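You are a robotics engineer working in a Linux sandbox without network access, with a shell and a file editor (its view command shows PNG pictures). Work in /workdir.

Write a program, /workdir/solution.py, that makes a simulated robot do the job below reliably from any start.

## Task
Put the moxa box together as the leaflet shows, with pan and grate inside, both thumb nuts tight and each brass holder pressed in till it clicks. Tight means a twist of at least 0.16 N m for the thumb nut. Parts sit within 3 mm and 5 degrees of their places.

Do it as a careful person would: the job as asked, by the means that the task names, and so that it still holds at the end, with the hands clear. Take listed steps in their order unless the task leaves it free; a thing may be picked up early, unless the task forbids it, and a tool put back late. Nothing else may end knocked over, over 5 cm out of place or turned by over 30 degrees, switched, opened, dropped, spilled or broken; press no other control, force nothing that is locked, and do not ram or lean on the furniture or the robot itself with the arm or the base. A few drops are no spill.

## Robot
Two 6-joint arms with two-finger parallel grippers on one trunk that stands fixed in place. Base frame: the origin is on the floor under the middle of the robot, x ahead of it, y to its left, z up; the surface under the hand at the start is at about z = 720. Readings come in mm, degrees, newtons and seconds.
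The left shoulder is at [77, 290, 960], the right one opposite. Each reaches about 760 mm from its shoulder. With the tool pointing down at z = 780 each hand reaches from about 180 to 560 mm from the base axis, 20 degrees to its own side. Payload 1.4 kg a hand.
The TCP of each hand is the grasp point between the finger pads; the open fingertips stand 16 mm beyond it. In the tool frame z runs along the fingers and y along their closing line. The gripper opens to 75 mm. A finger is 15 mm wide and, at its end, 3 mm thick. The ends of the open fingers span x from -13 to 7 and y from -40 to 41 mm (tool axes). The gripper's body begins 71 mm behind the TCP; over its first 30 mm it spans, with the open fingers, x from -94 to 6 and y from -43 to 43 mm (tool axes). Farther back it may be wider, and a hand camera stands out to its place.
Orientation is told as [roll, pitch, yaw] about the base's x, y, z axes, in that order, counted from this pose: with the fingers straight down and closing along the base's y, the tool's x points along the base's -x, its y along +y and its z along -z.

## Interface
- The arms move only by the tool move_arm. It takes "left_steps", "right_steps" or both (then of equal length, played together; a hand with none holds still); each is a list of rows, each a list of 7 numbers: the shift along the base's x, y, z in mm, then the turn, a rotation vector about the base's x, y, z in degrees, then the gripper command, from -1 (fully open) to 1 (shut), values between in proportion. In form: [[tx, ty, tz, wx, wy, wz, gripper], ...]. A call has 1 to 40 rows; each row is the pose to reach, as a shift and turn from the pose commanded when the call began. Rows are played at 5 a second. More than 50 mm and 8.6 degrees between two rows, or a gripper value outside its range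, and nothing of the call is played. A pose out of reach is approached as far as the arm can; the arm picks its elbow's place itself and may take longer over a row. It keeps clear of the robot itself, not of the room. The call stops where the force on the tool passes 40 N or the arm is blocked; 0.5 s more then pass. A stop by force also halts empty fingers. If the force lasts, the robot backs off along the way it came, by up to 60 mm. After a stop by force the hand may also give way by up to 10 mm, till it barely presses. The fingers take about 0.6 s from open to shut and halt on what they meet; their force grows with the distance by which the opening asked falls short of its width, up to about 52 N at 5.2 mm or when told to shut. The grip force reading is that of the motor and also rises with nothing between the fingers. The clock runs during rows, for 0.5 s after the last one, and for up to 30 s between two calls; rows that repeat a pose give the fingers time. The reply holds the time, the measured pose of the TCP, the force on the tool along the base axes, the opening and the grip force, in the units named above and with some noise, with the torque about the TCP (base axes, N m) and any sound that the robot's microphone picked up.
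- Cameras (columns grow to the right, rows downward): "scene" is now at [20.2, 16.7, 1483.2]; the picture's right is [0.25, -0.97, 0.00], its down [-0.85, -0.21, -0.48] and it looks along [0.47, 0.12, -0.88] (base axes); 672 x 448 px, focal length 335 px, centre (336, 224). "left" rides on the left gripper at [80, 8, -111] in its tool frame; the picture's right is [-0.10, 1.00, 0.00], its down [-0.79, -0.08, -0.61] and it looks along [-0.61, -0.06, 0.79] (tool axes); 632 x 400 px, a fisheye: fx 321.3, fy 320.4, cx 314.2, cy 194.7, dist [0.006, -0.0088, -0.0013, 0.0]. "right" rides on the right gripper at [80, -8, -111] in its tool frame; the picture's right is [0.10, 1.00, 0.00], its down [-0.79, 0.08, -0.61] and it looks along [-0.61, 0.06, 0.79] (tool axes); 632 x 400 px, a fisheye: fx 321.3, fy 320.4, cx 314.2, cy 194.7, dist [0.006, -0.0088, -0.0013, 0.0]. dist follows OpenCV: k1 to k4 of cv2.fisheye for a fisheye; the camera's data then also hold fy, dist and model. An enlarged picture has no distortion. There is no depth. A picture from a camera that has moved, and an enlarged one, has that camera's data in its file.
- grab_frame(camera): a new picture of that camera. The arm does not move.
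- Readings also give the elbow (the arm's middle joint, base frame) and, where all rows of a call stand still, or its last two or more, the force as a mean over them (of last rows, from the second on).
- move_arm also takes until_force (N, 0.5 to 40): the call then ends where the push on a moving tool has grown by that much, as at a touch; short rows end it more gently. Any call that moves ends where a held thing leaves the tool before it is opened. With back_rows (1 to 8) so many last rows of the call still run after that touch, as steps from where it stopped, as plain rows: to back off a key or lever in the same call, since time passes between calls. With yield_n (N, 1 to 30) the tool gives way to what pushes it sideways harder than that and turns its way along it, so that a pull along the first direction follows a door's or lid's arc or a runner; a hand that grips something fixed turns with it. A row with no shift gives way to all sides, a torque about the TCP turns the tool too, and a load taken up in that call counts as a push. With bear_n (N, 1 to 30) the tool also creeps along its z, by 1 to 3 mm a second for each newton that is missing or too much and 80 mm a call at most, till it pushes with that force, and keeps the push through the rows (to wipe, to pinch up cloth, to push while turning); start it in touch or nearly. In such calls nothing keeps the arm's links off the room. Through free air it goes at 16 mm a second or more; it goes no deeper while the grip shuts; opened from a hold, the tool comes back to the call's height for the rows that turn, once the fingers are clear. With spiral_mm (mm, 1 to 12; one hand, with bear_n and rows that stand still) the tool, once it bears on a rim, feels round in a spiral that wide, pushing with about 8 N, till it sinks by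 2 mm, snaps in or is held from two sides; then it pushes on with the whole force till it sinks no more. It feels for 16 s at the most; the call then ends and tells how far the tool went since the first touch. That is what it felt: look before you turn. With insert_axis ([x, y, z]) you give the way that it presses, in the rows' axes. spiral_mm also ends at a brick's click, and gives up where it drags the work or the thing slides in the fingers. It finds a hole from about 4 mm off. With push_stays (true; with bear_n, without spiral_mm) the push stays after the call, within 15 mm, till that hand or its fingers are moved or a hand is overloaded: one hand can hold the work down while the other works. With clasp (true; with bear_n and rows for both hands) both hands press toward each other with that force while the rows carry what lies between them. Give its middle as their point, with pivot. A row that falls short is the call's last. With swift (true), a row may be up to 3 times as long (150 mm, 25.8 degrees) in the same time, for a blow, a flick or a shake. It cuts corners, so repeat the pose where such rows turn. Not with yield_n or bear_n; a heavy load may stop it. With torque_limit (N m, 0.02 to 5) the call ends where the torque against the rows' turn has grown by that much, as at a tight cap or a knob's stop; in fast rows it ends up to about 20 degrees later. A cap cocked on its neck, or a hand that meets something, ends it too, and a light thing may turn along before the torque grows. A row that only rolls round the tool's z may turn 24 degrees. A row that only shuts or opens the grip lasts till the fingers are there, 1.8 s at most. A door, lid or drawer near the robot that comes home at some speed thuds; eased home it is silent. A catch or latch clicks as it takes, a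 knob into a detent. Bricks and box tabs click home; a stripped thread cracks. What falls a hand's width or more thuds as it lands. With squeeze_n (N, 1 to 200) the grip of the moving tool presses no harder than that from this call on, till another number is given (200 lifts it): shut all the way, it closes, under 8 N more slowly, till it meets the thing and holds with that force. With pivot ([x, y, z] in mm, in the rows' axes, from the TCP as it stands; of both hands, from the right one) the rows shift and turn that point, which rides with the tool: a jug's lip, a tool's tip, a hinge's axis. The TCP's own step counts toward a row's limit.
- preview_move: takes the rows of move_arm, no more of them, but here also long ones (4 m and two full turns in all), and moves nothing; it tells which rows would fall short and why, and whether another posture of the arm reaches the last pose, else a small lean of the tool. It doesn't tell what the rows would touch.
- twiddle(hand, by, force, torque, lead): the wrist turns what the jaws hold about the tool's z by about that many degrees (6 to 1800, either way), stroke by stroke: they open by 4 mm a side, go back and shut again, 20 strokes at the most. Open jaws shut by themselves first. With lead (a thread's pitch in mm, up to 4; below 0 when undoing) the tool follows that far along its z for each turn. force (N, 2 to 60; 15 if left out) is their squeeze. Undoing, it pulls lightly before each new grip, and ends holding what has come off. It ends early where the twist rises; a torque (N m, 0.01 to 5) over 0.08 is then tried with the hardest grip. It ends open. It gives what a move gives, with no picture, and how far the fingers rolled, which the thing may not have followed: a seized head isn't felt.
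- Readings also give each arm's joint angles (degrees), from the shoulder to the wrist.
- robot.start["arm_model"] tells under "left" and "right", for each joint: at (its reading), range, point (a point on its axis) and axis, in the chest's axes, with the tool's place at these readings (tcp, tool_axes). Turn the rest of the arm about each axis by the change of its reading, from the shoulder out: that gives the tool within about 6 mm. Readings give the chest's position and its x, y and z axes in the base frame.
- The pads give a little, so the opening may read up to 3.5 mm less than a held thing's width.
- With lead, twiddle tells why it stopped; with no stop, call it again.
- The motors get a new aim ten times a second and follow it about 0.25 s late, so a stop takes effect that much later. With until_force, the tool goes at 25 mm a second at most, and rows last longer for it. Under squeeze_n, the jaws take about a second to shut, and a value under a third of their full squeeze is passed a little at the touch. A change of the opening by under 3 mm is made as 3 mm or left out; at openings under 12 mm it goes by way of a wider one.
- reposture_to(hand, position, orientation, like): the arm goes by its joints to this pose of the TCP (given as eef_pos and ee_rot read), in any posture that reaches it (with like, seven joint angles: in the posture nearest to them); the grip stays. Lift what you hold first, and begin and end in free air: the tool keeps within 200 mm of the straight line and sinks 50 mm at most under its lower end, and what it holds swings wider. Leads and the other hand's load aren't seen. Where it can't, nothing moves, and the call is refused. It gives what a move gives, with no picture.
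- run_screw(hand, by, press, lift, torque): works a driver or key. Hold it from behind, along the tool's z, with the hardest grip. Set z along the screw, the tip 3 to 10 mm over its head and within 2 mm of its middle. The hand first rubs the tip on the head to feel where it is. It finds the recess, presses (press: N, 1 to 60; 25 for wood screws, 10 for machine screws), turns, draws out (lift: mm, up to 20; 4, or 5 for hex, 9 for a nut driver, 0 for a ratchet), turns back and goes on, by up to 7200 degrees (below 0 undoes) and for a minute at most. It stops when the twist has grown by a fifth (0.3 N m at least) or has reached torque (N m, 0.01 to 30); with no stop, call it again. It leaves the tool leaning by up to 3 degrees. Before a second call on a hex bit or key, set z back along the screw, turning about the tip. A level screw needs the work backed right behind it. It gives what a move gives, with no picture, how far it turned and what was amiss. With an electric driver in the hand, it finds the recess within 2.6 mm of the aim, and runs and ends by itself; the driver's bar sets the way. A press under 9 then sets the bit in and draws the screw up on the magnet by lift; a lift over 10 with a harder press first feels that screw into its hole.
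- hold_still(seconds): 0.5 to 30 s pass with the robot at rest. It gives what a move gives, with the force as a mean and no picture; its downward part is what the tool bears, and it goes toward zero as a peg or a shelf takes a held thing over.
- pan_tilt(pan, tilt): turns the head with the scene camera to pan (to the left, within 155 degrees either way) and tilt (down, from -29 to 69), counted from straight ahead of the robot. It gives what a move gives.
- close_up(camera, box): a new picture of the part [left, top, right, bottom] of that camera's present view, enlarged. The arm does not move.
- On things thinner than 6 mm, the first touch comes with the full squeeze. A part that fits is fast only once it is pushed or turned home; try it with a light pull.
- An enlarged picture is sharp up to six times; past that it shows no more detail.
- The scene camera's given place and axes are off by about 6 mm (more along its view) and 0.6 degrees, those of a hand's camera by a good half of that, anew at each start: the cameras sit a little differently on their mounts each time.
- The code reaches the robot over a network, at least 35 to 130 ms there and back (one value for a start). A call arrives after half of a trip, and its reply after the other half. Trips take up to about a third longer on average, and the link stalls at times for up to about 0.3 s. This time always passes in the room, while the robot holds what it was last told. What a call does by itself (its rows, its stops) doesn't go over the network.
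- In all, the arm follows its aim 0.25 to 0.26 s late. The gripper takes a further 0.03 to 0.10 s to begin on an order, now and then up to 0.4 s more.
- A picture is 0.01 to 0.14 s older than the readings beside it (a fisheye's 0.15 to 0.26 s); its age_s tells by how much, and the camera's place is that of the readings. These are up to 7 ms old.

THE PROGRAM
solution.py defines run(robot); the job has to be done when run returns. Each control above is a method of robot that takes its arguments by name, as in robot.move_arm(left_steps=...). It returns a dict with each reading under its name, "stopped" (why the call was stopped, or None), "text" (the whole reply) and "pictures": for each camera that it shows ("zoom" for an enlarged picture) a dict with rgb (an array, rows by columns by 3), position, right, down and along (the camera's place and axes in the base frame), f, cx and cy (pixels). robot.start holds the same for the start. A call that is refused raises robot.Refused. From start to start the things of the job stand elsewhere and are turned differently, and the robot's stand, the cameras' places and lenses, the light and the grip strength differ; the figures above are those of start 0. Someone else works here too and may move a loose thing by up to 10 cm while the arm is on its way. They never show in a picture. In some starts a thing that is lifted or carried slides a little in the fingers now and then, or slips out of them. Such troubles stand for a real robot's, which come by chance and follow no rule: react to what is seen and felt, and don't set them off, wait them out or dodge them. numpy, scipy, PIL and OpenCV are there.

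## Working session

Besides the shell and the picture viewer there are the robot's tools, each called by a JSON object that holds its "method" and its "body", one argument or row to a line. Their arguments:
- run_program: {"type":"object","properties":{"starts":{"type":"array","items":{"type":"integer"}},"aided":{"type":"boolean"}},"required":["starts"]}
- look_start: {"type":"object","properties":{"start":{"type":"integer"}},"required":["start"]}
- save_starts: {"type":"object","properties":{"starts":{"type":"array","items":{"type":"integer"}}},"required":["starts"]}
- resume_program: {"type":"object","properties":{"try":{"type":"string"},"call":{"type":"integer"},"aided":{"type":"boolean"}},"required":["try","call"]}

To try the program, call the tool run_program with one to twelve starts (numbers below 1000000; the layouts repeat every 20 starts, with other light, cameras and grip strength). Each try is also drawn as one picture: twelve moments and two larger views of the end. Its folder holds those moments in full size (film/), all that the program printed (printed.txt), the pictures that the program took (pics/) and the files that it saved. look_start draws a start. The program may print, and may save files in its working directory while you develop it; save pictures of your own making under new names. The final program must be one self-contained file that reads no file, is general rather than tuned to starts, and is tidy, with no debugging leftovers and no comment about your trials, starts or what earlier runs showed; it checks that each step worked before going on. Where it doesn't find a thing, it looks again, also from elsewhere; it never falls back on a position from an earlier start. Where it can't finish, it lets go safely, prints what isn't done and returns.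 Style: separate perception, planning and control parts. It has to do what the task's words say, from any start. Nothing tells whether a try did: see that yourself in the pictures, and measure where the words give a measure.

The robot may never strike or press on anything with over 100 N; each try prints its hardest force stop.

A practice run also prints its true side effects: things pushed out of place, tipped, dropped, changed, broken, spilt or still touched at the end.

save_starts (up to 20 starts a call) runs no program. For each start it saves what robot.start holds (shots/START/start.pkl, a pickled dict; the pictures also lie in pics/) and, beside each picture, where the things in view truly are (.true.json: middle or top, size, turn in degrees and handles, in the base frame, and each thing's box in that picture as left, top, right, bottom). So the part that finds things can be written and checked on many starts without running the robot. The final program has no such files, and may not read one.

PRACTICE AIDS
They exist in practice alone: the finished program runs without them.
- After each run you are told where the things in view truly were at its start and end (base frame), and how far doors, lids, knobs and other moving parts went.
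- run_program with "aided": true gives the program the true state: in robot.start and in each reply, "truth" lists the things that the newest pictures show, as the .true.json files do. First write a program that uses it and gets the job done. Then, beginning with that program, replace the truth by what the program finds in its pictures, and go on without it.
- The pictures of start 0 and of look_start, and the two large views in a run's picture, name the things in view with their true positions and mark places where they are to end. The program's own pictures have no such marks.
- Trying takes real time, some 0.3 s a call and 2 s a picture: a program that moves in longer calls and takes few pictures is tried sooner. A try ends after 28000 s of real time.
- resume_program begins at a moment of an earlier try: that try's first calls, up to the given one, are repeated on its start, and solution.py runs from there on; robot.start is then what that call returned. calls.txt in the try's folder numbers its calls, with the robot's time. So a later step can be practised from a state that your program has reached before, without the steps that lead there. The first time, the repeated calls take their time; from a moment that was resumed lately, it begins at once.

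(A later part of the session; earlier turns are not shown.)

```bash
cd /workdir; cat src/65_skills.py
```

```text
# ======================================================================================
# Control: taking, setting down and seating parts
# ======================================================================================

def look(scene, arm):
    """Takes a picture with a hand's camera, and learns from it where the hand is."""
    whole = arm.camera.frame()
    arm.camera.learn_pose([whole], scene, arm.load)
    return whole


def close_in(scene, arm, T, clear):
    """Brings the open fingers down on either side of a part, from some height over a pose."""
    above = shifted(T, UP * clear)
    arm.settle(above, above[:3, 3], scene.bodies(), 1.0)
    arm.run([*arm.descend(above, clear, 4), arm.command(T)])
    miss = arm.tool[:3, 3] - T[:3, 3]
    if norm(miss[:2]) > 4 or miss[2] > 5:
        raise Mishap(f"the {arm.side} fingers met something on their way down")
    if abs(miss[2]) > 1.5:
        arm.run([arm.command(shifted(T, -UP * miss[2]))] * 2)


def hover(scene, way):
    """Goes to where the hand's camera sees a part and the open fingers are over it; returns the picture."""
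    above = shifted(way.pick.tool, UP * (tips_clear(way.pick.tool, way.part) + 28))
    way.arm.travel(above, scene.bodies(), way.pick.width)
    return look(scene, way.arm)


def take(scene, way):
    """Picks a loose part up as planned, after a close look at it."""
    arm, grip = way.arm, way.grip
    part = find_again(scene, arm.camera, hover(scene, way), way.part)
    if not part:
        scene.dismiss(way.part)
        raise Mishap(f"the {way.part.shape.name} isn't where it was")
    del scene.loose[way.part]
    scene.loose[part] = CONFIRMED
    if way.seat and scene.sits_in(way.seat, part):
        raise Mishap(f"the {part.shape.name} is in its seat already")
    T = grip.tool(part, grip.spin_of(part, way.pick.tool))
    change = step_between(way.pick.tool, T, T[:3, 3])
    if norm(change[:3]) > 12 or norm(change[3:]) > rad(15) or hand_gaps(T, way.pick.width, scene.bodies()).min() < 0:
        raise Mishap(f"the {part.shape.name} lies otherwise than it seemed")
    close_in(scene, arm, T, tips_clear(T, part))
    hold = inv(arm.tool) @ part.pose
    del scene.loose[part]
    arm.shut(grip.handle.squeeze)
    arm.close_on(part.shape, grip, hold)
    way.pick.tool = T


def measure_held(scene, arm, *with_it):
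    """Looks how the part sits in the hand; returns the views, which show the other bodies too."""
    whole = look(scene, arm)
    part = see_held(scene, arm.camera, [whole], 4)
    if part:
        arm.hold(part)
    views = close_views(arm.camera, whole, arm.load, *with_it)
    part = see_held(scene, arm.camera, views, 2)
    if not part:
        raise Mishap(f"the {arm.held.shape.name} doesn't show in the hand")
    arm.hold(part)
    return views


def aim(scene, arm, seat, near):
    """The tool's pose at which the held part is in its seat."""
    goal = arm.grip.handle.turn(scene.goal(seat))
    spin = arm.grip.spin_of(goal, near)
    return arm.grip.tool(goal, spin if goal.shape.round else np.pi * round(spin / np.pi))


FEELS = 16                      # how often the mouth of a seat is felt for
DRIFT = 1.2                     # a descending hand runs so much farther out than one at rest


def enter(scene, arm, seat, near):
    """Brings the held part down into its seat; where it lands on the rim, it tries a little aside."""
    arm.travel(shifted(aim(scene, arm, seat, near), UP * seat.hover), scene.bodies())
    arm.check_grip()
    misses, drift = [], DRIFT * unit((near[:3, 3] - arm.linkage.base) * [1, 1, 0])
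    for k in range(FEELS):
        measure_held(scene, arm, scene.goal(seat))
        home, feel = aim(scene, arm, seat, near), next_feel(misses)
        foot = apply(inv(home), scene.goal(seat, seat.proud).pose[:3, 3])
        above = shifted(home, feel - drift + UP * (seat.depth + 4))
        arm.settle(above, apply(above, foot), scene.bodies(), *((1.0, 2) if k else (0.6, 3)))
        short = lower(arm, shifted(home, feel - drift + UP * seat.proud), seat.depth - seat.proud)
        arm.check_grip()
        if short < -3.5 and seat.shape is STICK:
            raise Mishap("the moxa stick has swung aside in the fingers")
        if short < 2.5:
            return
        landed = (apply(arm.tool, foot) - apply(home, foot)) * [1, 1, 0]
        misses += [feel, landed]
        if norm(landed - feel) < 2.5:       # else it has slid along the rim
            drift += 0.4 * (landed - feel)
        arm.rise(max(above[2, 3] - arm.tool[2, 3], 4) + 14)
    raise Mishap(f"the {seat.shape.name} doesn't go in")


def lower(arm, T, rim=0.0):
    """Goes straight down to a pose, in stages, till the held part rests; returns how far short it stays.

    Once the part is past a rim, at some height over the pose, it may be pushed harder.
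    """
    aimed_at = arm.tool[2, 3] - T[2, 3]
    while aimed_at > -6:
        stage = min(13, aimed_at + 6)
        arm.run(arm.descend(shifted(T, UP * aimed_at), stage, 2.2))
        aimed_at, short = aimed_at - stage, arm.tool[2, 3] - T[2, 3]
        if short > aimed_at + (5.5 if short > max(rim - 4, 2.5) else 12):
            break
    return arm.tool[2, 3] - T[2, 3]


def let_go(arm, width, rise):
    """Eases the arm, opens the fingers a little from a width and goes straight up."""
    arm.run(arm.through([arm.joints]))
    arm.open(width + 2 * RELEASE_GAP)
    arm.rise(rise)


def look_at_seat(scene, arm, seat):
    """The part in or at a seat as it shows from over it, and from higher up if it seems amiss; or None."""
    seen = see_seated(scene, arm.camera, look(scene, arm), seat)
    if not seen or not scene.sits_in(seat, seen):
        arm.rise(25)
        seen = see_seated(scene, arm.camera, look(scene, arm), seat)
    return seen


def set_down(scene, arm, T):
    """Leaves the held part on what is under it, with the tool about at a pose."""
    arm.travel(shifted(T, UP * (55 if arm.held.shape is STICK else 30)), scene.bodies())
    above = shifted(T, UP * 8)
    arm.settle(above, above[:3, 3], scene.bodies(), 2.0, 2)
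    lower(arm, T)
    let_go(arm, arm.grip.handle.width, max(tips_clear(arm.tool, arm.load), 15) + 25)


def put_down(scene, arm):
    """Lowers the held part onto whatever is right under it."""
    skin = arm.load.skin
    lower(arm, shifted(arm.tool, -UP * (skin[:, 2] - scene.heights(skin)).min()))


def stage(scene, way):
    """Sets the held part down on the board, from where it is easier to take."""
    arm, planned = way.arm, way.part.at(way.drop.tool @ way.grip.hold)
    arm.travel(shifted(way.drop.tool, UP * 30), scene.bodies())
    arm.check_grip()
    measure_held(scene, arm)
    lowest = apply(way.drop.tool, arm.held.skin)[:, 2].min()
    set_down(scene, arm, shifted(way.drop.tool, UP * (planned.skin[:, 2].min() - lowest)))


# ======================================================================================
# Control: pressing a holder in, and tightening a nut
# ======================================================================================

PRESSES = (18, 22, 26, 30, 34, 37)
LIGHT_SQUEEZE = 17              # the pads then slip on a nut before its thread comes to harm
SEATED_TWIST, LEAST_TWIST, FIRM_TWIST = 0.13, 0.24, 0.33        # N m


def press(scene, way):
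    """Presses a holder home with the fingertips in its mouth, harder each time till it clicks.

    The holder isn't gripped for this, since a grip could lever it out of its catch again.
    """
    arm, T = way.arm, way.pick.tool
    above = shifted(T, UP * tips_clear(T, way.part))
    arm.settle(above, apply(above, WEDGE), scene.bodies(), 1.0)
    if lower(arm, T) > 6:
        raise Mishap("the fingertips miss the brass holder's mouth")
    for force in PRESSES:
        rest = arm.joints
        hard = arm.pushing(rest, apply(arm.tool, WEDGE), np.r_[-force * UP, 0, 0, 0])
        if arm.clicked or arm.play([*arm.through([hard], 0.6), hard, hard, hard, *ramp(arm, hard, rest, 0.8)]):
            break
    arm.run([*arm.through([arm.joints]), arm.joints, arm.joints], 0.0)
    arm.rise(tips_clear(arm.tool, way.part) + 25)
    if not arm.clicked:
        raise Mishap("the brass holder doesn't click")


def round_nut(way, angles, push=0.0):
    """Rows that turn the hand clockwise about a nut's axis, by these angles from where a stroke begins."""
    arm, about = way.arm, way.part.middle
    return [arm.pushing(arm.command(turned(way.pick.tool, rot_z(-angle), about)), about, np.r_[-push * UP, 0, 0, 0])
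            for angle in angles]


def twist_firmly(way, sweep):
    """Twists a nut in small steps with the full grip. Returns the twist that it bore, and how far the hand turned."""
    twists = [0.0]
    way.arm.shut(200)
    for angle in np.arange(rad(3), min(sweep, rad(48)), rad(3)):
        way.arm.run(round_nut(way, [angle] * 4))
        twists.append(way.arm.twist(way.part.middle))
        borne = np.mean(sorted(twists)[-2:])
        if borne > FIRM_TWIST or angle > rad(14) and borne < 0.08:
            break
    return borne, angle


def tighten(way, sweep):
    """Runs a nut down its stud, stroke by stroke, and tightens it; the open fingers are round it."""
    arm, seat, bearing, borne = way.arm, way.seat, None, 0.0
    for _ in range(int(2 * np.pi * (seat.proud / PITCH + 2) / sweep) + 4):
        before, (borne, angle) = borne, twist_firmly(way, sweep) if bearing or not seat.proud else (0.0, 0.0)
        if borne > FIRM_TWIST or min(before, borne) > LEAST_TWIST:
            return
        arm.shut(LIGHT_SQUEEZE)
        if not arm.spans(way.grip.handle):
            raise Mishap("the thumb nut isn't between the fingers")
        stroke = np.linspace(angle, sweep, 2 + int((sweep - angle) / rad(7.5)))
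        limit = {"torque_limit": SEATED_TWIST} if seat.proud < 0.6 * PITCH else {}
        bearing = arm.play(round_nut(way, stroke, 2.0), **limit)
        if bearing and "torque" not in bearing:
            raise Mishap(f"the {arm.side} arm was stopped: {bearing}")
        angle = wrap(way.grip.spin_of(way.part, way.pick.tool) - way.grip.spin_of(way.part, arm.tool))
        seat.turned += angle
        back = round_nut(way, np.linspace(angle, 0, 2 + int(abs(angle) / rad(7.5))))
        arm.run([*arm.through(back[:1]), back[0], *back, back[-1]], way.pick.width)
        if arm.adrift:
            arm.commanded = (arm.commanded + arm.joints + arm.lag) / 2
    raise Mishap("the thumb nut doesn't come tight")
```

```bash
cd /workdir; cat src/70_job.py
```

```text
# ======================================================================================
# The job
# ======================================================================================

TRIES = 12                      # for each seat; a part that has to be turned over takes a few


class Job:
    """Fills the seats in the leaflet's order; after each step or mishap it looks, and plans anew."""

    def __init__(self, robot):
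        self.robot = robot
        self.arms = [Arm(robot, side) for side in ("left", "right")]
        self.head = HeadCamera(robot, self.arms)
        self.scene = None
        self.amiss = False          # whether a mishap may have left a hand among the things
        self.errand = None          # the transfer that a hand is in the middle of

    def park(self):
        """Takes the hands out of the way."""
        for arm, other in zip(self.arms, self.arms[::-1]):
            T = parking(self.scene.pose[1, 3] if self.scene else 120.0, arm.side)
            other.linkage.keep_off(T[:3, 3])
            if norm(arm.tool[:3, 3] - T[:3, 3]) > 40:
                arm.travel(T, self.scene.bodies() if self.scene else [])
            arm.resume()

    def find_scene(self):
        """Finds the board with the head's camera."""
        self.park()
        for pan, tilt in ((9, 57), (9, 50), (20, 57), (-2, 57), (9, 64)):
            self.robot.pan_tilt(pan=pan, tilt=tilt)
            board = find_board(self.head.frame())
            if board is not None:
                self.scene = Scene(board)
                self.park()
                self.robot.pan_tilt(pan=float(0.8 * deg(heading(board[:3, 3] - [0, 20, 0]))), tilt=57)
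                if self.head.learn_pose(self.scene):
                    return
        self.scene = None
        raise Mishap("the work board doesn't show")

    def get_bearings(self):
        """Finds the things, and where the cameras and hands truly are."""
        self.find_scene()
        survey(self.scene, self.head)
        for arm in self.arms:
            side = arm.linkage.outward
            for y, azimuth, lean, opening in ((130, 40, 30, 45), (40, 10, 15, 23)):
                at = (410, self.scene.pose[1, 3] + side * y - 130 * (side < 0), 930)
                arm.travel(pose(aimed(rad(-side * azimuth), rad(lean)), at), self.scene.bodies(), opening)
                whole = arm.camera.frame()
                arm.camera.learn_mount(whole)
                arm.camera.learn_pose([arm.camera.placed(whole)], self.scene)
            self.park()

    def look_around(self, shape):
        """Looks for one more part with the hands' cameras, also where the head can't see."""
        known = self.scene.surely_loose(shape)
        for arm in self.arms:
            for T in lookouts(self.scene, arm):
                arm.travel(T, self.scene.bodies(), OPEN)
                whole = look(self.scene, arm)
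                search(self.scene, arm.camera, whole, [whole])
                if self.scene.surely_loose(shape) - known:
                    return self.park()
            self.park()

    def plan(self, seat):
        """Looks, and returns the next transfer for a seat; or None where a part turns out to be in it."""
        scene = self.scene
        survey(scene, self.head)
        if scene.adopt(seat):
            return None
        way = next_transfer(scene, self.arms, seat) if scene.surely_loose(seat.shape) else None
        if not way and not scene.all_found(seat.shape):
            self.look_around(seat.shape)
            if scene.adopt(seat):
                return None
            way = next_transfer(scene, self.arms, seat)
        if not way:
            for part in [part for part in scene.loose if part.shape is seat.shape]:
                scene.dismiss(part)
            raise Mishap(f"no {seat.shape.name} is found where a hand can take it")
        return way

    def fetch(self, seat):
        """Brings a part to a seat, or a step nearer to it."""
        scene, seat.turned = self.scene, 0.0
        way = self.plan(seat)
        if not way:
            return
        with way.arm.trying(way.pick.tool):
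            take(scene, way)
            self.errand = way
            way.arm.rise(45)
            way.arm.check_grip()
        with way.arm.trying(way.drop.tool):
            self.insert(way) if way.seat else stage(scene, way)
        self.errand = None

    def unload(self, way):
        """After a mishap with a part in the hand: puts it back, or looks whether it has fallen into its seat."""
        scene, arm, seat = self.scene, way.arm, way.seat
        arm.run([arm.commanded] * 5)
        if arm.width > 5:
            arm.rise(40)
            set_down(scene, arm, way.pick.tool)
        elif seat in scene.seats and norm((arm.tool - way.drop.tool)[:2, 3]) < 30:
            arm.rise(15)
            arm.open(way.pick.width)
            seen = look_at_seat(scene, arm, seat)
            if seen:
                scene.loose[seen] = CONFIRMED
                scene.adopt(seat)

    def insert(self, way):
        """Sets the held part into its seat, lets go and looks that it is there."""
        scene, arm, seat = self.scene, way.arm, way.seat
        enter(scene, arm, seat, way.drop.tool)
        scene.put(seat)
        arm.held = None
        let_go(arm, way.grip.handle.width, tips_clear(arm.tool, seat.part) + 25)
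        if seat in scene.seats:
            self.check(arm, seat)

    def check(self, arm, seat):
        """Looks at a part in its seat; where it shows to be amiss, it counts as loose again."""
        scene = self.scene
        seen = look_at_seat(scene, arm, seat)
        if seen and seat.shape is NUT and not (seat.fast and seat.turned > rad(1800)):
            over = seen.pose[2, 3] - scene.goal(seat).pose[2, 3]
            if abs(over - seat.proud) > 3:
                seat.fast, seat.turned = False, 2 * np.pi * max(NUT_TRAVEL - over, 0) / PITCH
        if seat.fast or seen and scene.sits_in(seat, seen):
            return scene.put(seat, seen)
        if seen:
            seat.part, scene.loose[seen] = None, CONFIRMED
            raise Mishap(f"the {seat.shape.name} doesn't sit right")
        self.park()
        if self.strayed(seat):
            raise Mishap(f"the {seat.shape.name} isn't in its seat")

    def strayed(self, seat):
        """Whether the part that was left in a seat shows elsewhere; the seat then counts as empty."""
        scene, part = self.scene, seat.part
        seat.part = None
        survey(scene, self.head)
        if not scene.adopt(seat) and not scene.all_found(seat.shape):
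            seat.part = part
            scene.forget_doubtful()
        return not seat.part

    def finish(self, seat):
        """Tightens a nut, or presses a holder, that is in its seat."""
        scene = self.scene
        way, sweep = to_turn(scene, self.arms, seat) if seat.shape is NUT else (to_press(scene, self.arms, seat), 0)
        if not way:
            raise Mishap(f"no hand can work on the {seat.shape.name}")
        arm = way.arm
        if any(other is not arm and other.tool[2, 3] < 980 for other in self.arms):
            self.park()
        hover(scene, way)
        if any(other.setbacks for other in self.arms):
            self.check(arm, seat)
            hover(scene, way)
        with arm.trying(way.pick.tool):
            if seat.shape is NUT:
                close_in(scene, arm, way.pick.tool, tips_clear(way.pick.tool, seat.part))
                tighten(way, sweep)
                seat.fast = True
                let_go(arm, way.grip.handle.width, tips_clear(arm.tool, seat.part) + 25)
            else:
                arm.clicked = False
                press(scene, way)
                seat.fast = True
        self.check(arm, seat)

    def withdraw(self):
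        """After a mishap: sets down what is held, lets go, and takes the hands up and away."""
        way, self.errand = self.errand, None
        if way and way.arm.held:
            with reported():
                self.unload(way)
        if way and way.arm.held and way.arm.width > 5:
            with reported():
                put_down(self.scene, way.arm)
        for arm in self.arms:
            if arm.held or arm.tool[2, 3] < 980:
                with reported():
                    let_go(arm, arm.width if arm.opening < 1 else arm.opening - 2 * RELEASE_GAP, 55)
        self.park()

    def fill(self, seat):
        """Works on a seat till it is done, or the tries are used up."""
        for _ in range(TRIES):
            try:
                if self.amiss:
                    self.withdraw()
                self.amiss = False
                if not seat.done:
                    self.finish(seat) if seat.part else self.fetch(seat)
                if seat.done or not seat.part or any(arm.adrift for arm in self.arms):
                    self.park()
                if seat.done:
                    break
            except Mishap as mishap:
                print(mishap)
                self.amiss = True
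        for arm in self.arms:
            arm.setbacks.clear()
        return seat.done

    def last_look(self):
        """Whether the sticks, which nothing holds fast, are all still in their holders."""
        whole = self.head.frame()
        views = [self.head.zoom(whole, np.vstack([part.skin for part in self.scene.seated]), 4)]
        return not any([self.strayed(seat) for seat in self.scene.seats
                        if seat.shape is STICK and not still_there(self.scene, views, seat.part, 0.4)])

    def work(self):
        self.get_bearings()
        for _ in range(3):
            if not all(self.fill(seat) for seat in self.scene.seats) or self.last_look():
                break


def run(robot):
    job = Job(robot)
    with reported():
        job.work()
    with reported():
        job.withdraw()
    left = [seat.shape.name for seat in job.scene.seats if not seat.done] if job.scene else ["everything"]
    print("Not done: " + ", ".join(left) if left else "The moxa box is put together.")
```

```bash
cd /workdir; cat src/60_control.py
```

```text
# ======================================================================================
# Control: one arm
# ======================================================================================

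class Mishap(Exception):
    """A step didn't work; the job looks again and goes on from what it then finds."""


@contextlib.contextmanager
def reported():
    """Tells of a mishap, and goes on."""
    try:
        yield
    except Mishap as mishap:
        print(mishap)


class Arm:
    """Moves an arm to true poses, allowing for its soft, sticky joints."""
    FRICTION = rad([0.1, 0.3, 0.13, 0.2, 0.15, 0.1])        # how far each joint stays behind its command
    EASE = (1, 0.8, 0.6, 0.45, 0.33, 0.24, 0.16, 0.1, 0.05, 0.02, 0)

    def __init__(self, robot, side):
        self.robot, self.side, self.linkage = robot, side, Linkage(side)
        self.read(robot.start)
        self.commanded, self.opening = self.joints, self.width
        self.adrift = False         # a stop leaves the robot's command unknown by some millimetres
        self.lag = np.zeros(6)      # the command less the reading, at the end of a descent
        self.clicked = False        # whether the last catch that was heard took, rather than let go
        self.setbacks = []          # tool poses at which the present step has failed before
        self.grip = self.held = None        # how it holds a part, and that part in the tool's axes
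        self.model = Calibration(self.linkage,
                                 inv(self.linkage.tool(self.joints)) @ View(robot.start["pictures"][side]).given)
        self.camera = HandCamera(robot, self)

    def read(self, reply):
        R = Rotation.from_euler("xyz", reply[self.side + "_ee_rot"], degrees=True).as_matrix() @ DOWN
        self.joints = self.linkage.solve(pose(R, reply[self.side + "_eef_pos"]), stretch=True)
        self.width, self.reply = reply[self.side + "_width"], reply

    def twist(self, about):
        """The torque with which the tool turns something clockwise about an upright axis, in N m."""
        force, torque = self.reply[self.side + "_contact_force"], self.reply[self.side + "_wrist_torque"]
        return torque[2] + np.cross(self.tool[:3, 3] - about, force)[2] / 1000

    @property
    def tool(self):
        return self.model.tool(self.joints)

    @property
    def load(self):
        """The held part, where it now is."""
        return self.held and self.held.at(self.tool @ self.held.pose)

    def play(self, path, opening=None, **options):
        """Commands rows of joints. Returns why the robot stopped them, or None."""
        self.opening = float(np.clip(self.opening if opening is None else opening, 0, OPEN))
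        path = [self.linkage.within_stops(q) for q in path]
        path = [q for a, b in zip([self.commanded, *path], path) for q in in_short_steps(self, a, b)]
        for first in range(0, len(path), 40):
            origin, chunk = self.linkage.tool(self.commanded), path[first:first + 40]
            steps = [step_between(origin, self.linkage.tool(q), origin[:3, 3]) for q in chunk]
            rows = [[*map(float, np.r_[step[:3], deg(step[3:]), 1 - 2 * self.opening / OPEN])] for step in steps]
            try:
                self.read(self.robot.move_arm(**{self.side + "_steps": rows}, **options))
            except self.robot.Refused as refusal:
                return str(refusal)
            stopped = self.reply["stopped"] or ("out of reach" if "out of reach" in self.reply["text"] else None)
            self.commanded = self.joints if stopped else chunk[-1]
            heard = str(self.reply.get("heard"))
            self.clicked = "snap" in heard or "click" in heard or self.clicked and "pop" not in heard
            if stopped:
                self.adrift = True
                return stopped
        return None

    def run(self, path, opening=None, **options):
        """Plays rows that nothing should stop."""
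        stopped = self.play(path, opening, **options)
        if stopped:
            raise Mishap(f"the {self.side} arm was stopped: {stopped}")

    def resume(self):
        """After a stop, and in free air: gives the robot a command that is known again."""
        if self.adrift:
            T = self.linkage.tool(self.commanded)
            angles = Rotation.from_matrix(T[:3, :3] @ DOWN).as_euler("xyz", degrees=True)
            try:
                self.read(self.robot.reposture_to(hand=self.side, position=T[:3, 3].tolist(),
                                                  orientation=angles.tolist(),
                                                  like=self.reply[self.side + "_joint angles"]))
                self.adrift = False
            except self.robot.Refused:
                self.commanded = self.joints

    def through(self, corners, speed=1.0):
        """Rows from the present command through these joints."""
        corners = [self.commanded, *corners]
        return [q for a, b in zip(corners, corners[1:]) if norm(b - a) > 1e-4 for q in ramp(self, a, b, speed)]

    def command(self, T):
        """The command that brings the tool down to a true pose."""
        q = self.model.joints(T)
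        if q is None:
            raise Mishap(f"a pose is out of the {self.side} arm's reach")
        if self.held:
            q = self.pushing(q, apply(T, self.held.middle), np.r_[WEIGHTS[self.held.shape] * UP, 0, 0, 0])
        return q + self.lag

    def travel(self, T, bodies, opening=None):
        """Goes to a pose by a clear path, and comes to rest."""
        width = max(self.width, opening or 0)
        path = self.through(route(self, self.command(T) - self.lag, width, bodies))
        self.run([*path, *[path[-1] if path else self.commanded] * 2], opening)

    def rise(self, by):
        """Goes straight up from where the tool is, slowly at first."""
        start, height = self.joints, self.tool[2, 3]
        kept = (self.commanded - start) * [1, 0, 0, 0, 1, 1]
        steps = [step for step in (3, 7, 12, 18, 26, 36, 48, 63, 80, 100) if step < by - 2]
        path = itertools.accumulate((*steps, by, by), lambda q, step: lifted(self, q, height + step), initial=start)
        self.run(self.through([start + kept])[:-1] + [q + kept for q in path])

    def settle(self, T, point, bodies, tolerance=0.6, tries=3):
        """Eases down on a pose from just above it, till a point that rides with the tool is true."""
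        lead = run_up(self, self.command(T) - self.lag, bodies)
        self.lag = -np.sign(lead) * self.FRICTION
        for _ in range(tries):
            goal = self.command(T)
            self.run(self.through([goal + lead], 0.5) + [goal + share * lead for share in self.EASE])
            error = step_between(self.tool, T, point)
            if max(norm(error[:2]), abs(error[2]) / 2, 60 * norm(error[3:])) < tolerance:
                break
            miss = self.model.joints(T) - self.joints
            self.lag = np.clip(self.lag + miss - 0.5 * miss.clip(-rad(0.4), rad(0.4)), -rad(3), rad(3))
        return error

    def descend(self, T, depth, step=3.0):
        """Rows that go straight down from a pose."""
        count = int(np.ceil(depth / step))
        return [self.command(shifted(T, -UP * depth * (k + 1) / count)) for k in range(count)]

    def pushing(self, q, point, wrench):
        """The command that makes the tool push and twist (N, N mm) at a point, where it is held at q."""
        return q + self.linkage.jacobian(q, point).T @ wrench / self.linkage.STIFFNESS

    def shut(self, squeeze):
        self.run([self.commanded] * (3 if squeeze > 100 else 6), 0.0, squeeze_n=squeeze)

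    def open(self, opening):
        self.held = self.grip = None
        self.run([self.commanded] * 3, opening)

    def close_on(self, shape, grip, hold):
        """Notes a part that lay at hold (tool axes) before the pads took it into their middle."""
        axis = hold[:3, 2]
        on_pads = hold[:3, 3] + axis * (((0, 0, 9) - hold[:3, 3]) @ axis)
        hold = shifted(turned(hold, rot_between(axis, unit(axis * [1, 0, 1])), on_pads), -on_pads * [0, 1, 0])
        self.grip, self.held = replace(grip, hold=hold), Body(shape, hold)
        self.check_grip()

    def hold(self, part):
        """Notes where the held part was seen."""
        self.held = part.at(inv(self.tool) @ part.pose)
        self.grip = replace(self.grip, hold=self.held.pose)

    @contextlib.contextmanager
    def trying(self, T):
        """Notes a tool pose as a setback if what is done there fails."""
        try:
            yield
        except Mishap:
            self.setbacks.append(T)
            raise

    def spans(self, handle):
        """Whether the fingers are as far apart as they are on a handle; their pads give a little."""
        return -4.5 < self.width - handle.width < 2.5

    def check_grip(self):
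        if not self.spans(self.grip.handle):
            raise Mishap(f"the {self.held.shape.name} isn't in the fingers as it should be")
```

```bash
cd /workdir; cat src/50_planning.py
```

```text
# ======================================================================================
# Planning: grips
# ======================================================================================

@dataclass(frozen=True)
class Handle:
    """A round stretch of a part that the pads can bear on, in heights above the end that is down."""
    width: float
    low: float
    high: float
    tips: tuple                 # how far down the fingertips may go
    squeeze: float = 200        # no limit
    flipped: bool = False       # whether the part's top is the end that is down

    def turn(self, upright):
        """An upright part, turned the way up that this handle is meant for."""
        return upright.flipped if self.flipped else upright


HANDLES = {PAN: [Handle(16, 2, 18, (6,))], GRATE: [Handle(16, 4, 18, (7,))], LID: [Handle(22, 10, 36, (15,))],
           NUT: [Handle(24.6, 0, 16, (3.5, 8)), Handle(24.6, 2, 18, (3.5, 8), flipped=True)],
           HOLDER: [Handle(31, 18, 32, (20.5, 15)), Handle(24, 14, 31, (17,), flipped=True)],
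           STICK: [Handle(18, 0, 90, (62,), 12), Handle(18, 0, 90, (62,), 12, flipped=True)]}
PAD_POINTS = [(-1, 0, 9), (1, 0, 13)]       # where a part's axis may cross the pads (tool axes)
APPROACH_GAP, RELEASE_GAP = 6.0, 4.0        # between an open finger and the part
MOUTH, WEDGE = UP * 29.5, np.array([-1.5, 0, 7.0])       # these meet when the fingertips sit in a holder's mouth
WEDGE_OPENING = 4.0
SPINS = rad(np.arange(0, 360, 15))


@dataclass(eq=False)
class Grip:
    """A way to hold a part."""
    handle: Handle
    hold: np.ndarray            # the part's pose in the tool's axes
    lean: float                 # between the fingers and the part's axis, in degrees
    cost: float

    def tool(self, part, spin=0.0):
        """The tool's pose at a part, turned about the part's axis."""
        return part.pose @ pose(rot_z(spin)) @ inv(self.hold)

    def spin_of(self, part, T):
        """The spin that brings the tool nearest to a pose."""
        R = part.pose[:3, :3].T @ T[:3, :3] @ self.hold[:3, :3]
        return np.arctan2(R[1, 0] - R[0, 1], R[0, 0] + R[1, 1])


@functools.cache
def grips(shape):
    """The grips that have the fingers on either side of a part's axis, with enough of it on the pads."""
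    found, widest = [], 115 if shape is HOLDER else 90 if shape.round else 70
    for handle, pad, lean in itertools.product(HANDLES[shape], PAD_POINTS, range(-widest, widest + 1, 5)):
        R = aimed(0, rad(lean))
        for tips in handle.tips:
            drop = -((np.array([(7, 0, 16), (-5, 0, 16)]) - pad) @ R[2]).min()
            T = pose(R, UP * (tips + drop) - R @ pad)
            x, _, z = apply(inv(T), np.outer(np.arange(handle.low, handle.high, 0.5), UP)).T
            bearing = 0.5 * np.sum((x < 6) & (z < 15) & (z > -5) & (x > z - 19.5))
            held = handle.turn(Body(shape, inv(T)))
            if bearing >= 4 and held.distance(hand_balls(handle.width + 1)[0]).min() > 0:
                found.append(Grip(handle, held.pose, lean, 0.12 * max(0, 10 - bearing) + 0.012 * abs(lean - 25)))
    return found


# ======================================================================================
# Planning: room and reach
# ======================================================================================

def gaps(points, radii, bodies):
    """How near some balls come to each body that is anywhere near them."""
    middle = points.mean(0)
    reach = norm(points - middle, axis=1).max() + np.max(radii) + 30
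    return np.array([np.min(body.distance(points) - radii) for body in bodies if body.distance(middle) < reach] + [99])


def hand_gaps(T, width, bodies):
    centres, radii = hand_balls(round(width))
    return gaps(apply(T, centres), radii, bodies)


def crowding(T, width, bodies):
    """The cost of how near the hand comes to things."""
    room = hand_gaps(T, width, bodies)
    return np.inf if room.min() < 1.2 else 0.1 * np.maximum(8 - room, 0).sum()


def strain(arm, T, rise):
    """The cost of an arm's posture at a tool pose, which it has to leave by rising."""
    q = arm.model.rough_joints(T)
    slack = arm.linkage.slack(q)
    if slack > rad(2):
        risen = arm.model.rough_joints(shifted(T, UP * rise))
        slack = min(slack, arm.linkage.slack(risen) + rad(4))
    close_by = T[0, 3] < 400 or norm(T[:2, 3] - arm.linkage.neighbour.outline.centre) < 330
    if slack <= rad(2) or close_by and min(arm.linkage.room(q), arm.linkage.room(risen)) < 8:
        return np.inf
    shyness = sum(2 * np.exp(-(norm(T[:3, 3] - S[:3, 3]) / 30) ** 2 - (norm(T[:3, :3] - S[:3, :3]) / 0.5) ** 2)
                  for S in arm.setbacks)
    return 3 * max(0, 1 - slack / rad(25)) ** 2 + 0.25 * (q[4] ** 2 + q[5] ** 2 / 2) + shyness


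def cheapest(options, further_cost):
    """The best of (cost, choice) pairs, where a further cost is slow to work out; or None."""
    best = (np.inf, None)
    for cost, choice in sorted(options, key=lambda option: option[0]):
        if cost >= best[0]:
            break
        best = min(best, (cost + further_cost(choice), choice), key=lambda option: option[0])
    return best[1]


@dataclass(eq=False)
class Stop:
    """A pose of the hand at which it takes or leaves a part."""
    tool: np.ndarray
    cost: float
    width: float
    obstacles: list

    def crowding(self):
        return crowding(self.tool, self.width, self.obstacles)


def stops(arm, grip, part, spins, gap, rise, obstacles):
    """The poses in reach at which the hand has a part in a grip, by the index of their spin."""
    tools = [grip.tool(part, spin) for spin in spins]
    costs = [strain(arm, T, rise) if T[2, 2] < -0.3 else np.inf for T in tools]
    return {k: Stop(T, cost, grip.handle.width + 2 * gap, [part, *obstacles])
            for k, (T, cost) in enumerate(zip(tools, costs)) if cost < np.inf}


def pick_stops(scene, arm, grip, part):
    levelled_y = part.at(pose(rot_z(heading(part.axis)) @ rot_y(part.tilt), part.pose[:3, 3]))
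    return stops(arm, grip, levelled_y if part.shape.round else part, SPINS, APPROACH_GAP, 50, scene.bodies(part))


def seat_stops(scene, arm, grip, seat, spins, *but):
    return stops(arm, grip, grip.handle.turn(scene.goal(seat)), spins, RELEASE_GAP, seat.hover, scene.bodies(*but))


# ======================================================================================
# Planning: which arm takes a part, how, and where to
# ======================================================================================

SHARED = np.array([400.0, 30, TABLE_HEIGHT])        # both arms reach round here with ease
# The tilts, in degrees, at which a round part may be let go on the board, and what each costs.
TILT_COSTS = {HOLDER: {0: 0, 9: 0.3, 18: 0.9, 81: 3, 95: 3.2, 108: 3.5, 180: 7},
              NUT: {0: 0, 9: 0.3, 18: 0.9, 27: 1.3, 81: 3, 95: 3.2, 108: 3.5, 180: 7},
              STICK: {0: 1, 90: 0, 180: 1}}


@dataclass(eq=False)
class Transfer:
    """An arm takes a part to a seat or, with no seat, to where it is easier to take."""
    arm: "Arm"
    part: Body
    grip: Grip
    pick: Stop
    drop: Stop
    seat: Seat = None

    @property
    def toil(self):
        """How awkward it is to take the part."""
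        return self.pick.cost + self.pick.crowding

    def crowding(self):
        return self.pick.crowding if self.pick.crowding == np.inf else self.pick.crowding + self.drop.crowding


def transfers(scene, arms, part, drops_of, seat=None):
    """All pairs of a pick and a drop, with their costs; a plate has to keep its heading or turn half round."""
    for arm, grip in itertools.product(arms, grips(part.shape)):
        picks = pick_stops(scene, arm, grip, part)
        for (k, drop), (i, pick) in itertools.product(drops_of(arm, grip) if picks else [], picks.items()):
            if part.shape.round or (i - k) % (len(SPINS) // 2) == 0:
                yield grip.cost + pick.cost + 1.5 * drop.cost, Transfer(arm, part, grip, pick, drop, seat)


def to_seat(scene, arms, part, seat):
    """The best transfer that brings a part to a seat in one go, or None."""
    def drops_of(arm, grip):
        usable = grip.lean >= 10 and (part.shape is STICK or not grip.handle.flipped)
        found = seat_stops(scene, arm, grip, seat, SPINS, part) if usable else {}
        for stop in found.values():         # at a steep lean the camera sees a nut edge on, and judges it less well
            stop.cost += 0.02 * abs(grip.lean - 25) * (part.shape is NUT)
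        return found.items()

    return cheapest(transfers(scene, arms, part, drops_of, seat), Transfer.crowding)


def free_spots(scene, part):
    """The part as it would stand on free places of the board: where both arms reach, and near each."""
    others = scene.bodies(part, scene.booth, scene.board)
    spots = [part.at(scene.pose @ pose(at=(x, y, 14))) for x in (-120, -90, -60) for y in range(-390, 391, 30)]
    free = [spot for spot in spots if scene.board.distance(spot.skin * [1, 1, 0] + UP * spot.pose[2, 3]).max() < 5
            and gaps(spot.skin, 0, others).min() > (20 if part.shape in PLATES else 35)]
    anchors = SHARED + [(0, 0, 0), (0, 70, 0), (-100, -270, 0), (-100, 230, 0)] if free else []
    return list(dict.fromkeys(min(free, key=lambda spot: norm(spot.middle - anchor)) for anchor in anchors))


def righting_cost(scene, arms, part):
    """How hard it is to take a lying part so that it can then be stood up."""
    steep = [grip for grip in grips(part.shape) if grip.lean in (-45, 55) and not grip.handle.flipped]
    return min((stop.cost + stop.crowding + (grip.lean < 0) for arm, grip in itertools.product(arms, steep)
                for stop in stops(arm, grip, part, [0.0, np.pi], APPROACH_GAP, 50, scene.bodies()).values()), default=6)


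def to_board(scene, arms, part):
    """The best transfer that sets a part down on the board, as near to upright as the hand can turn it."""
    spots, others, tilts = free_spots(scene, part), scene.bodies(part), TILT_COSTS.get(part.shape)

    @functools.cache
    def laid(spot, azimuth, tilt):
        R = rot_z(rad(azimuth)) @ rot_y(rad(tilt))
        return rested(scene, part.at(pose(R, spot.middle - R @ part.shape.middle)), part)

    @functools.cache
    def what_follows(spot, azimuth, tilt):
        if not 45 < abs(tilt) < 135:
            return norm(spot.middle - SHARED) / 150
        lying = laid(spot, azimuth, np.sign(tilt) * (90 if part.shape is STICK else 85))
        clear = gaps(lying.skin, 0, scene.bodies(part, scene.booth, scene.board)).min() > 15
        return min(righting_cost(scene, arms, lying), 6) if clear else np.inf

    def tilted_drops(arm, grip):
        for tilt in [sign * tilt for tilt in tilts for sign in (1, -1)[:1 + (0 < tilt < 180)]]:
            lean = wrap(grip.lean - tilt + 180 * grip.handle.flipped, 360)
            for spot, azimuth in itertools.product(spots, range(0, 360, 30)) if -36 < lean < 46 else []:
                for stop in stops(arm, grip, laid(spot, azimuth, tilt), [0.0], RELEASE_GAP, 50, others).values():
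                    stop.cost += tilts[abs(tilt)] + what_follows(spot, azimuth, tilt)
                    yield 0, stop

    def flat_drops(arm, grip):
        return [item for spot in spots for item in stops(arm, grip, spot, SPINS, RELEASE_GAP, 50, others).items()]

    return cheapest(transfers(scene, arms, part, tilted_drops if tilts else flat_drops), Transfer.crowding)


def to_stand(scene, arms, stick):
    """The best transfer that brings a stick to the empty stand that is handiest, and handier than its own."""
    for stand in sorted(scene.stands, key=lambda stand: -stand.middle[1]):
        if stand is scene.stand_of(stick):
            break
        if all(scene.stand_of(other) is not stand for other in scene.loose):
            way = to_seat(scene, arms, stick, Seat(STICK, apply(inv(scene.box.pose), stand.pose[:3, 3]), 18))
            if way:
                return way
    return None


def toward_seat(scene, arms, part, seat):
    """The transfer that brings a part to a seat or, where that is hard, to a better place; or None."""
    direct = to_seat(scene, arms, part, seat)
    at_ease = part.shape.round and part.tilt < 0.2 and norm((part.middle - SHARED)[:2]) < 100
    if direct and (at_ease or direct.grip.cost + direct.toil < 3):
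        return direct
    detour = to_stand(scene, arms, part) if part.shape is STICK else None
    if not detour and not (direct and part.shape is STICK):
        detour = to_board(scene, arms, part)
    return detour if not direct or detour and detour.toil < direct.toil - 1.5 else direct


def next_transfer(scene, arms, seat):
    """What to do next to fill a seat, or None where no part can be taken."""
    def awkwardness(part):
        return 4 * (scene.loose[part] < SURE) + round(part.tilt / 1.2) + norm(part.middle - arms[0].linkage.base) / 500

    parts = sorted((part for part in scene.loose if part.shape is seat.shape), key=awkwardness)
    return next(filter(None, (toward_seat(scene, arms, part, seat) for part in parts)), None)


def to_press(scene, arms, seat):
    """The best way to set the fingertips into a holder's mouth, or None; a hand that leans less presses harder."""
    mouth, options = apply(seat.part.pose, MOUTH), []
    for arm, lean, azimuth in itertools.product(arms, range(15, 46, 5), SPINS):
        R = aimed(azimuth, rad(lean))
        T = pose(R, mouth - R @ WEDGE)
        stop = Stop(T, strain(arm, T, 50) + 0.06 * abs(lean - 20), WEDGE_OPENING, scene.bodies(seat.part, scene.host(seat)))
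        options.append((stop.cost, Transfer(arm, seat.part, None, stop, stop, seat)))
    return cheapest(options, Transfer.crowding)


def to_turn(scene, arms, seat):
    """The hold on a nut from which the hand can turn it farthest, clockwise, and that angle; or (None, 0)."""
    nut, pace = scene.goal(seat, 1.5), rad(7.5)
    spins, best = np.arange(np.pi, -np.pi, -pace), (0, None, 0)
    for arm, grip in itertools.product(arms, grips(NUT)):
        if 15 <= grip.lean <= 45 and not grip.handle.flipped:
            found = stops(arm, grip, nut, spins, APPROACH_GAP, 50, scene.bodies(seat.part))
            free = [k for k, stop in found.items() if stop.cost < 2.3 and stop.crowding < 2.5]
            run = max(np.split(free, np.flatnonzero(np.diff(free) > 1) + 1), key=len)
            run = run[max(0, len(run) - 21) // 2:][:21]
            worth = len(run) - 8 * grip.cost
            if len(run) > 4 and worth > best[0]:
                best = (worth, Transfer(arm, nut, grip, found[run[0]], found[run[-1]], seat), pace * (len(run) - 1))
    return best[1:]


# ======================================================================================
# Planning: paths
# ======================================================================================

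def ramp(arm, a, b, speed=1.0):
    """Joint rows from a to b that start and end gently; speed is a share of the fastest."""
    probes = [arm.linkage.tool(a + t * (b - a)) for t in np.linspace(0, 1, 7)]
    steps = np.array([step_between(A, B, A[:3, 3]) for A, B in zip(probes, probes[1:])])
    rows = 6 * max(norm(steps[:, :3], axis=1).max() / 45, norm(steps[:, 3:], axis=1).max() / rad(8)) / speed
    pace = np.ones(int(np.ceil(rows)) + 1)
    pace[[0, -1]] = 0.5
    return [a + t * (b - a) for t in np.cumsum(pace) / pace.sum()]


def in_short_steps(arm, a, b):
    """Joint rows after a up to b: b alone, unless that is a longer step than the robot takes."""
    A = arm.linkage.tool(a)
    step = step_between(A, arm.linkage.tool(b), A[:3, 3])
    if norm(step[:3]) < 49 and norm(step[3:]) < rad(8.5):
        return [b]
    return in_short_steps(arm, a, (a + b) / 2) + in_short_steps(arm, (a + b) / 2, b)


def next_feel(misses):
    """Where to try next, from where a seat is thought to be, after the part has landed on its rim at these."""
    spots = np.array(list(itertools.product(np.arange(-4, 4.1, 0.5), repeat=2)))
    odds = (1 + (spots ** 2).sum(1) / 8) ** -3
    for miss in misses:
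        odds *= 1 - 0.65 * np.exp(-((spots - miss[:2]) ** 2).sum(1) / 1.8)
    return np.r_[spots[odds.argmax()], 0]


def room_at(arm, q, width, bodies):
    """How far the hand, and what it holds, are from the nearest thing."""
    T = arm.model.tool(q)
    room = min(hand_gaps(T, width, bodies).min(), arm.linkage.room(q) + 20)
    return min(room, gaps(apply(T, arm.held.skin), 0, bodies).min()) if arm.held else room


def lifted(arm, q, height):
    """The joints with the tool raised to a height; it draws in where the arm ends, and leans where the wrist does."""
    T = arm.model.tool(q)
    inward = unit((arm.linkage.base - T[:3, 3]) * [1, 1, 0])
    for back in range(0, 121, 15):
        raised_q = arm.model.joints(shifted(T, UP * max(height - T[2, 3], 0) + back * inward))
        if raised_q is not None and raised_q[2] > arm.linkage.KINK + rad(10):
            return arm.linkage.within_stops(raised_q)
    return q


def route(arm, goal, width, bodies):
    """The corners of the lowest clear path to some joints, or of the clearest."""
    start, best = arm.joints, (-np.inf, None)
    wanted = min(22, *(room_at(arm, q, width, bodies) - 3 for q in (start, goal)))
    lowest = min(arm.model.tool(q)[2, 3] for q in (start, goal))
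    for height in lowest + np.arange(0, 280, 30):
        corners = [start, lifted(arm, start, height), lifted(arm, goal, height), goal]
        room = np.inf
        for leg, (a, b) in enumerate(zip(corners, corners[1:])):
            for t in spread(norm(b - a), 0.04):
                needed = wanted if leg != 1 else min(22, wanted + 100 * norm(b - a) * min(t, 1 - t))
                room = min(room, room_at(arm, a + t * (b - a), width, bodies) - needed)
        best = max(best, (room, corners[1:]), key=lambda option: option[0])
        if room >= 0:
            break
    return best[1]


def run_up(arm, q, bodies):
    """From how far off each joint sets out for the last stretch, so that it comes from one side."""
    T = arm.linkage.tool(q)
    up = np.linalg.lstsq(arm.linkage.jacobian(q, T[:3, 3]), [0, 0, 12, 0, 0, 0], rcond=None)[0]
    size = np.clip(abs(up), rad(1.1), rad(8))

    def cost(lead):
        room = room_at(arm, q + lead, arm.width, bodies)
        return norm(arm.linkage.tool(q + lead)[:2, 3] - T[:2, 3]) + 4 * max(0, 10 - room)

    return min((size * [a, *np.where(up[1:4] < 0, -1, 1), b, 1] for a in (1, -1) for b in (1, -1)), key=cost)


def parking(board_y, side):
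    """Where a hand waits, out of the other's way and of the head's view."""
    azimuth, y = (20, board_y + 330) if side == "left" else (-10, board_y - 490)
    return pose(aimed(rad(azimuth), rad(10)), (230, y, 1030))


def lookouts(scene, arm):
    """Poses from which a hand's camera sees its side of the table, and past the box."""
    side = arm.linkage.outward
    poses = [pose(aimed(rad(side * azimuth), rad(lean)), apply(scene.pose, (x, side * y - 100 * (side < 0), 230)))
             for x, y, azimuth, lean in ((-60, 250, 0, 35), (-110, 40, -15, 20), (90, 170, -25, 50), (90, 50, -10, 45))]
    return [T for T in poses if strain(arm, T, 0) < np.inf]


def tips_clear(T, part):
    """How far the hand has to rise from a pose for its fingertips to be over a part."""
    near = part.skin[norm((part.skin - T[:3, 3])[:, :2], axis=1) < 35]
    return near[:, 2].max() + 3 - apply(T, [(7, 0, 16), (-5, 0, 16)])[:, 2].min()
```

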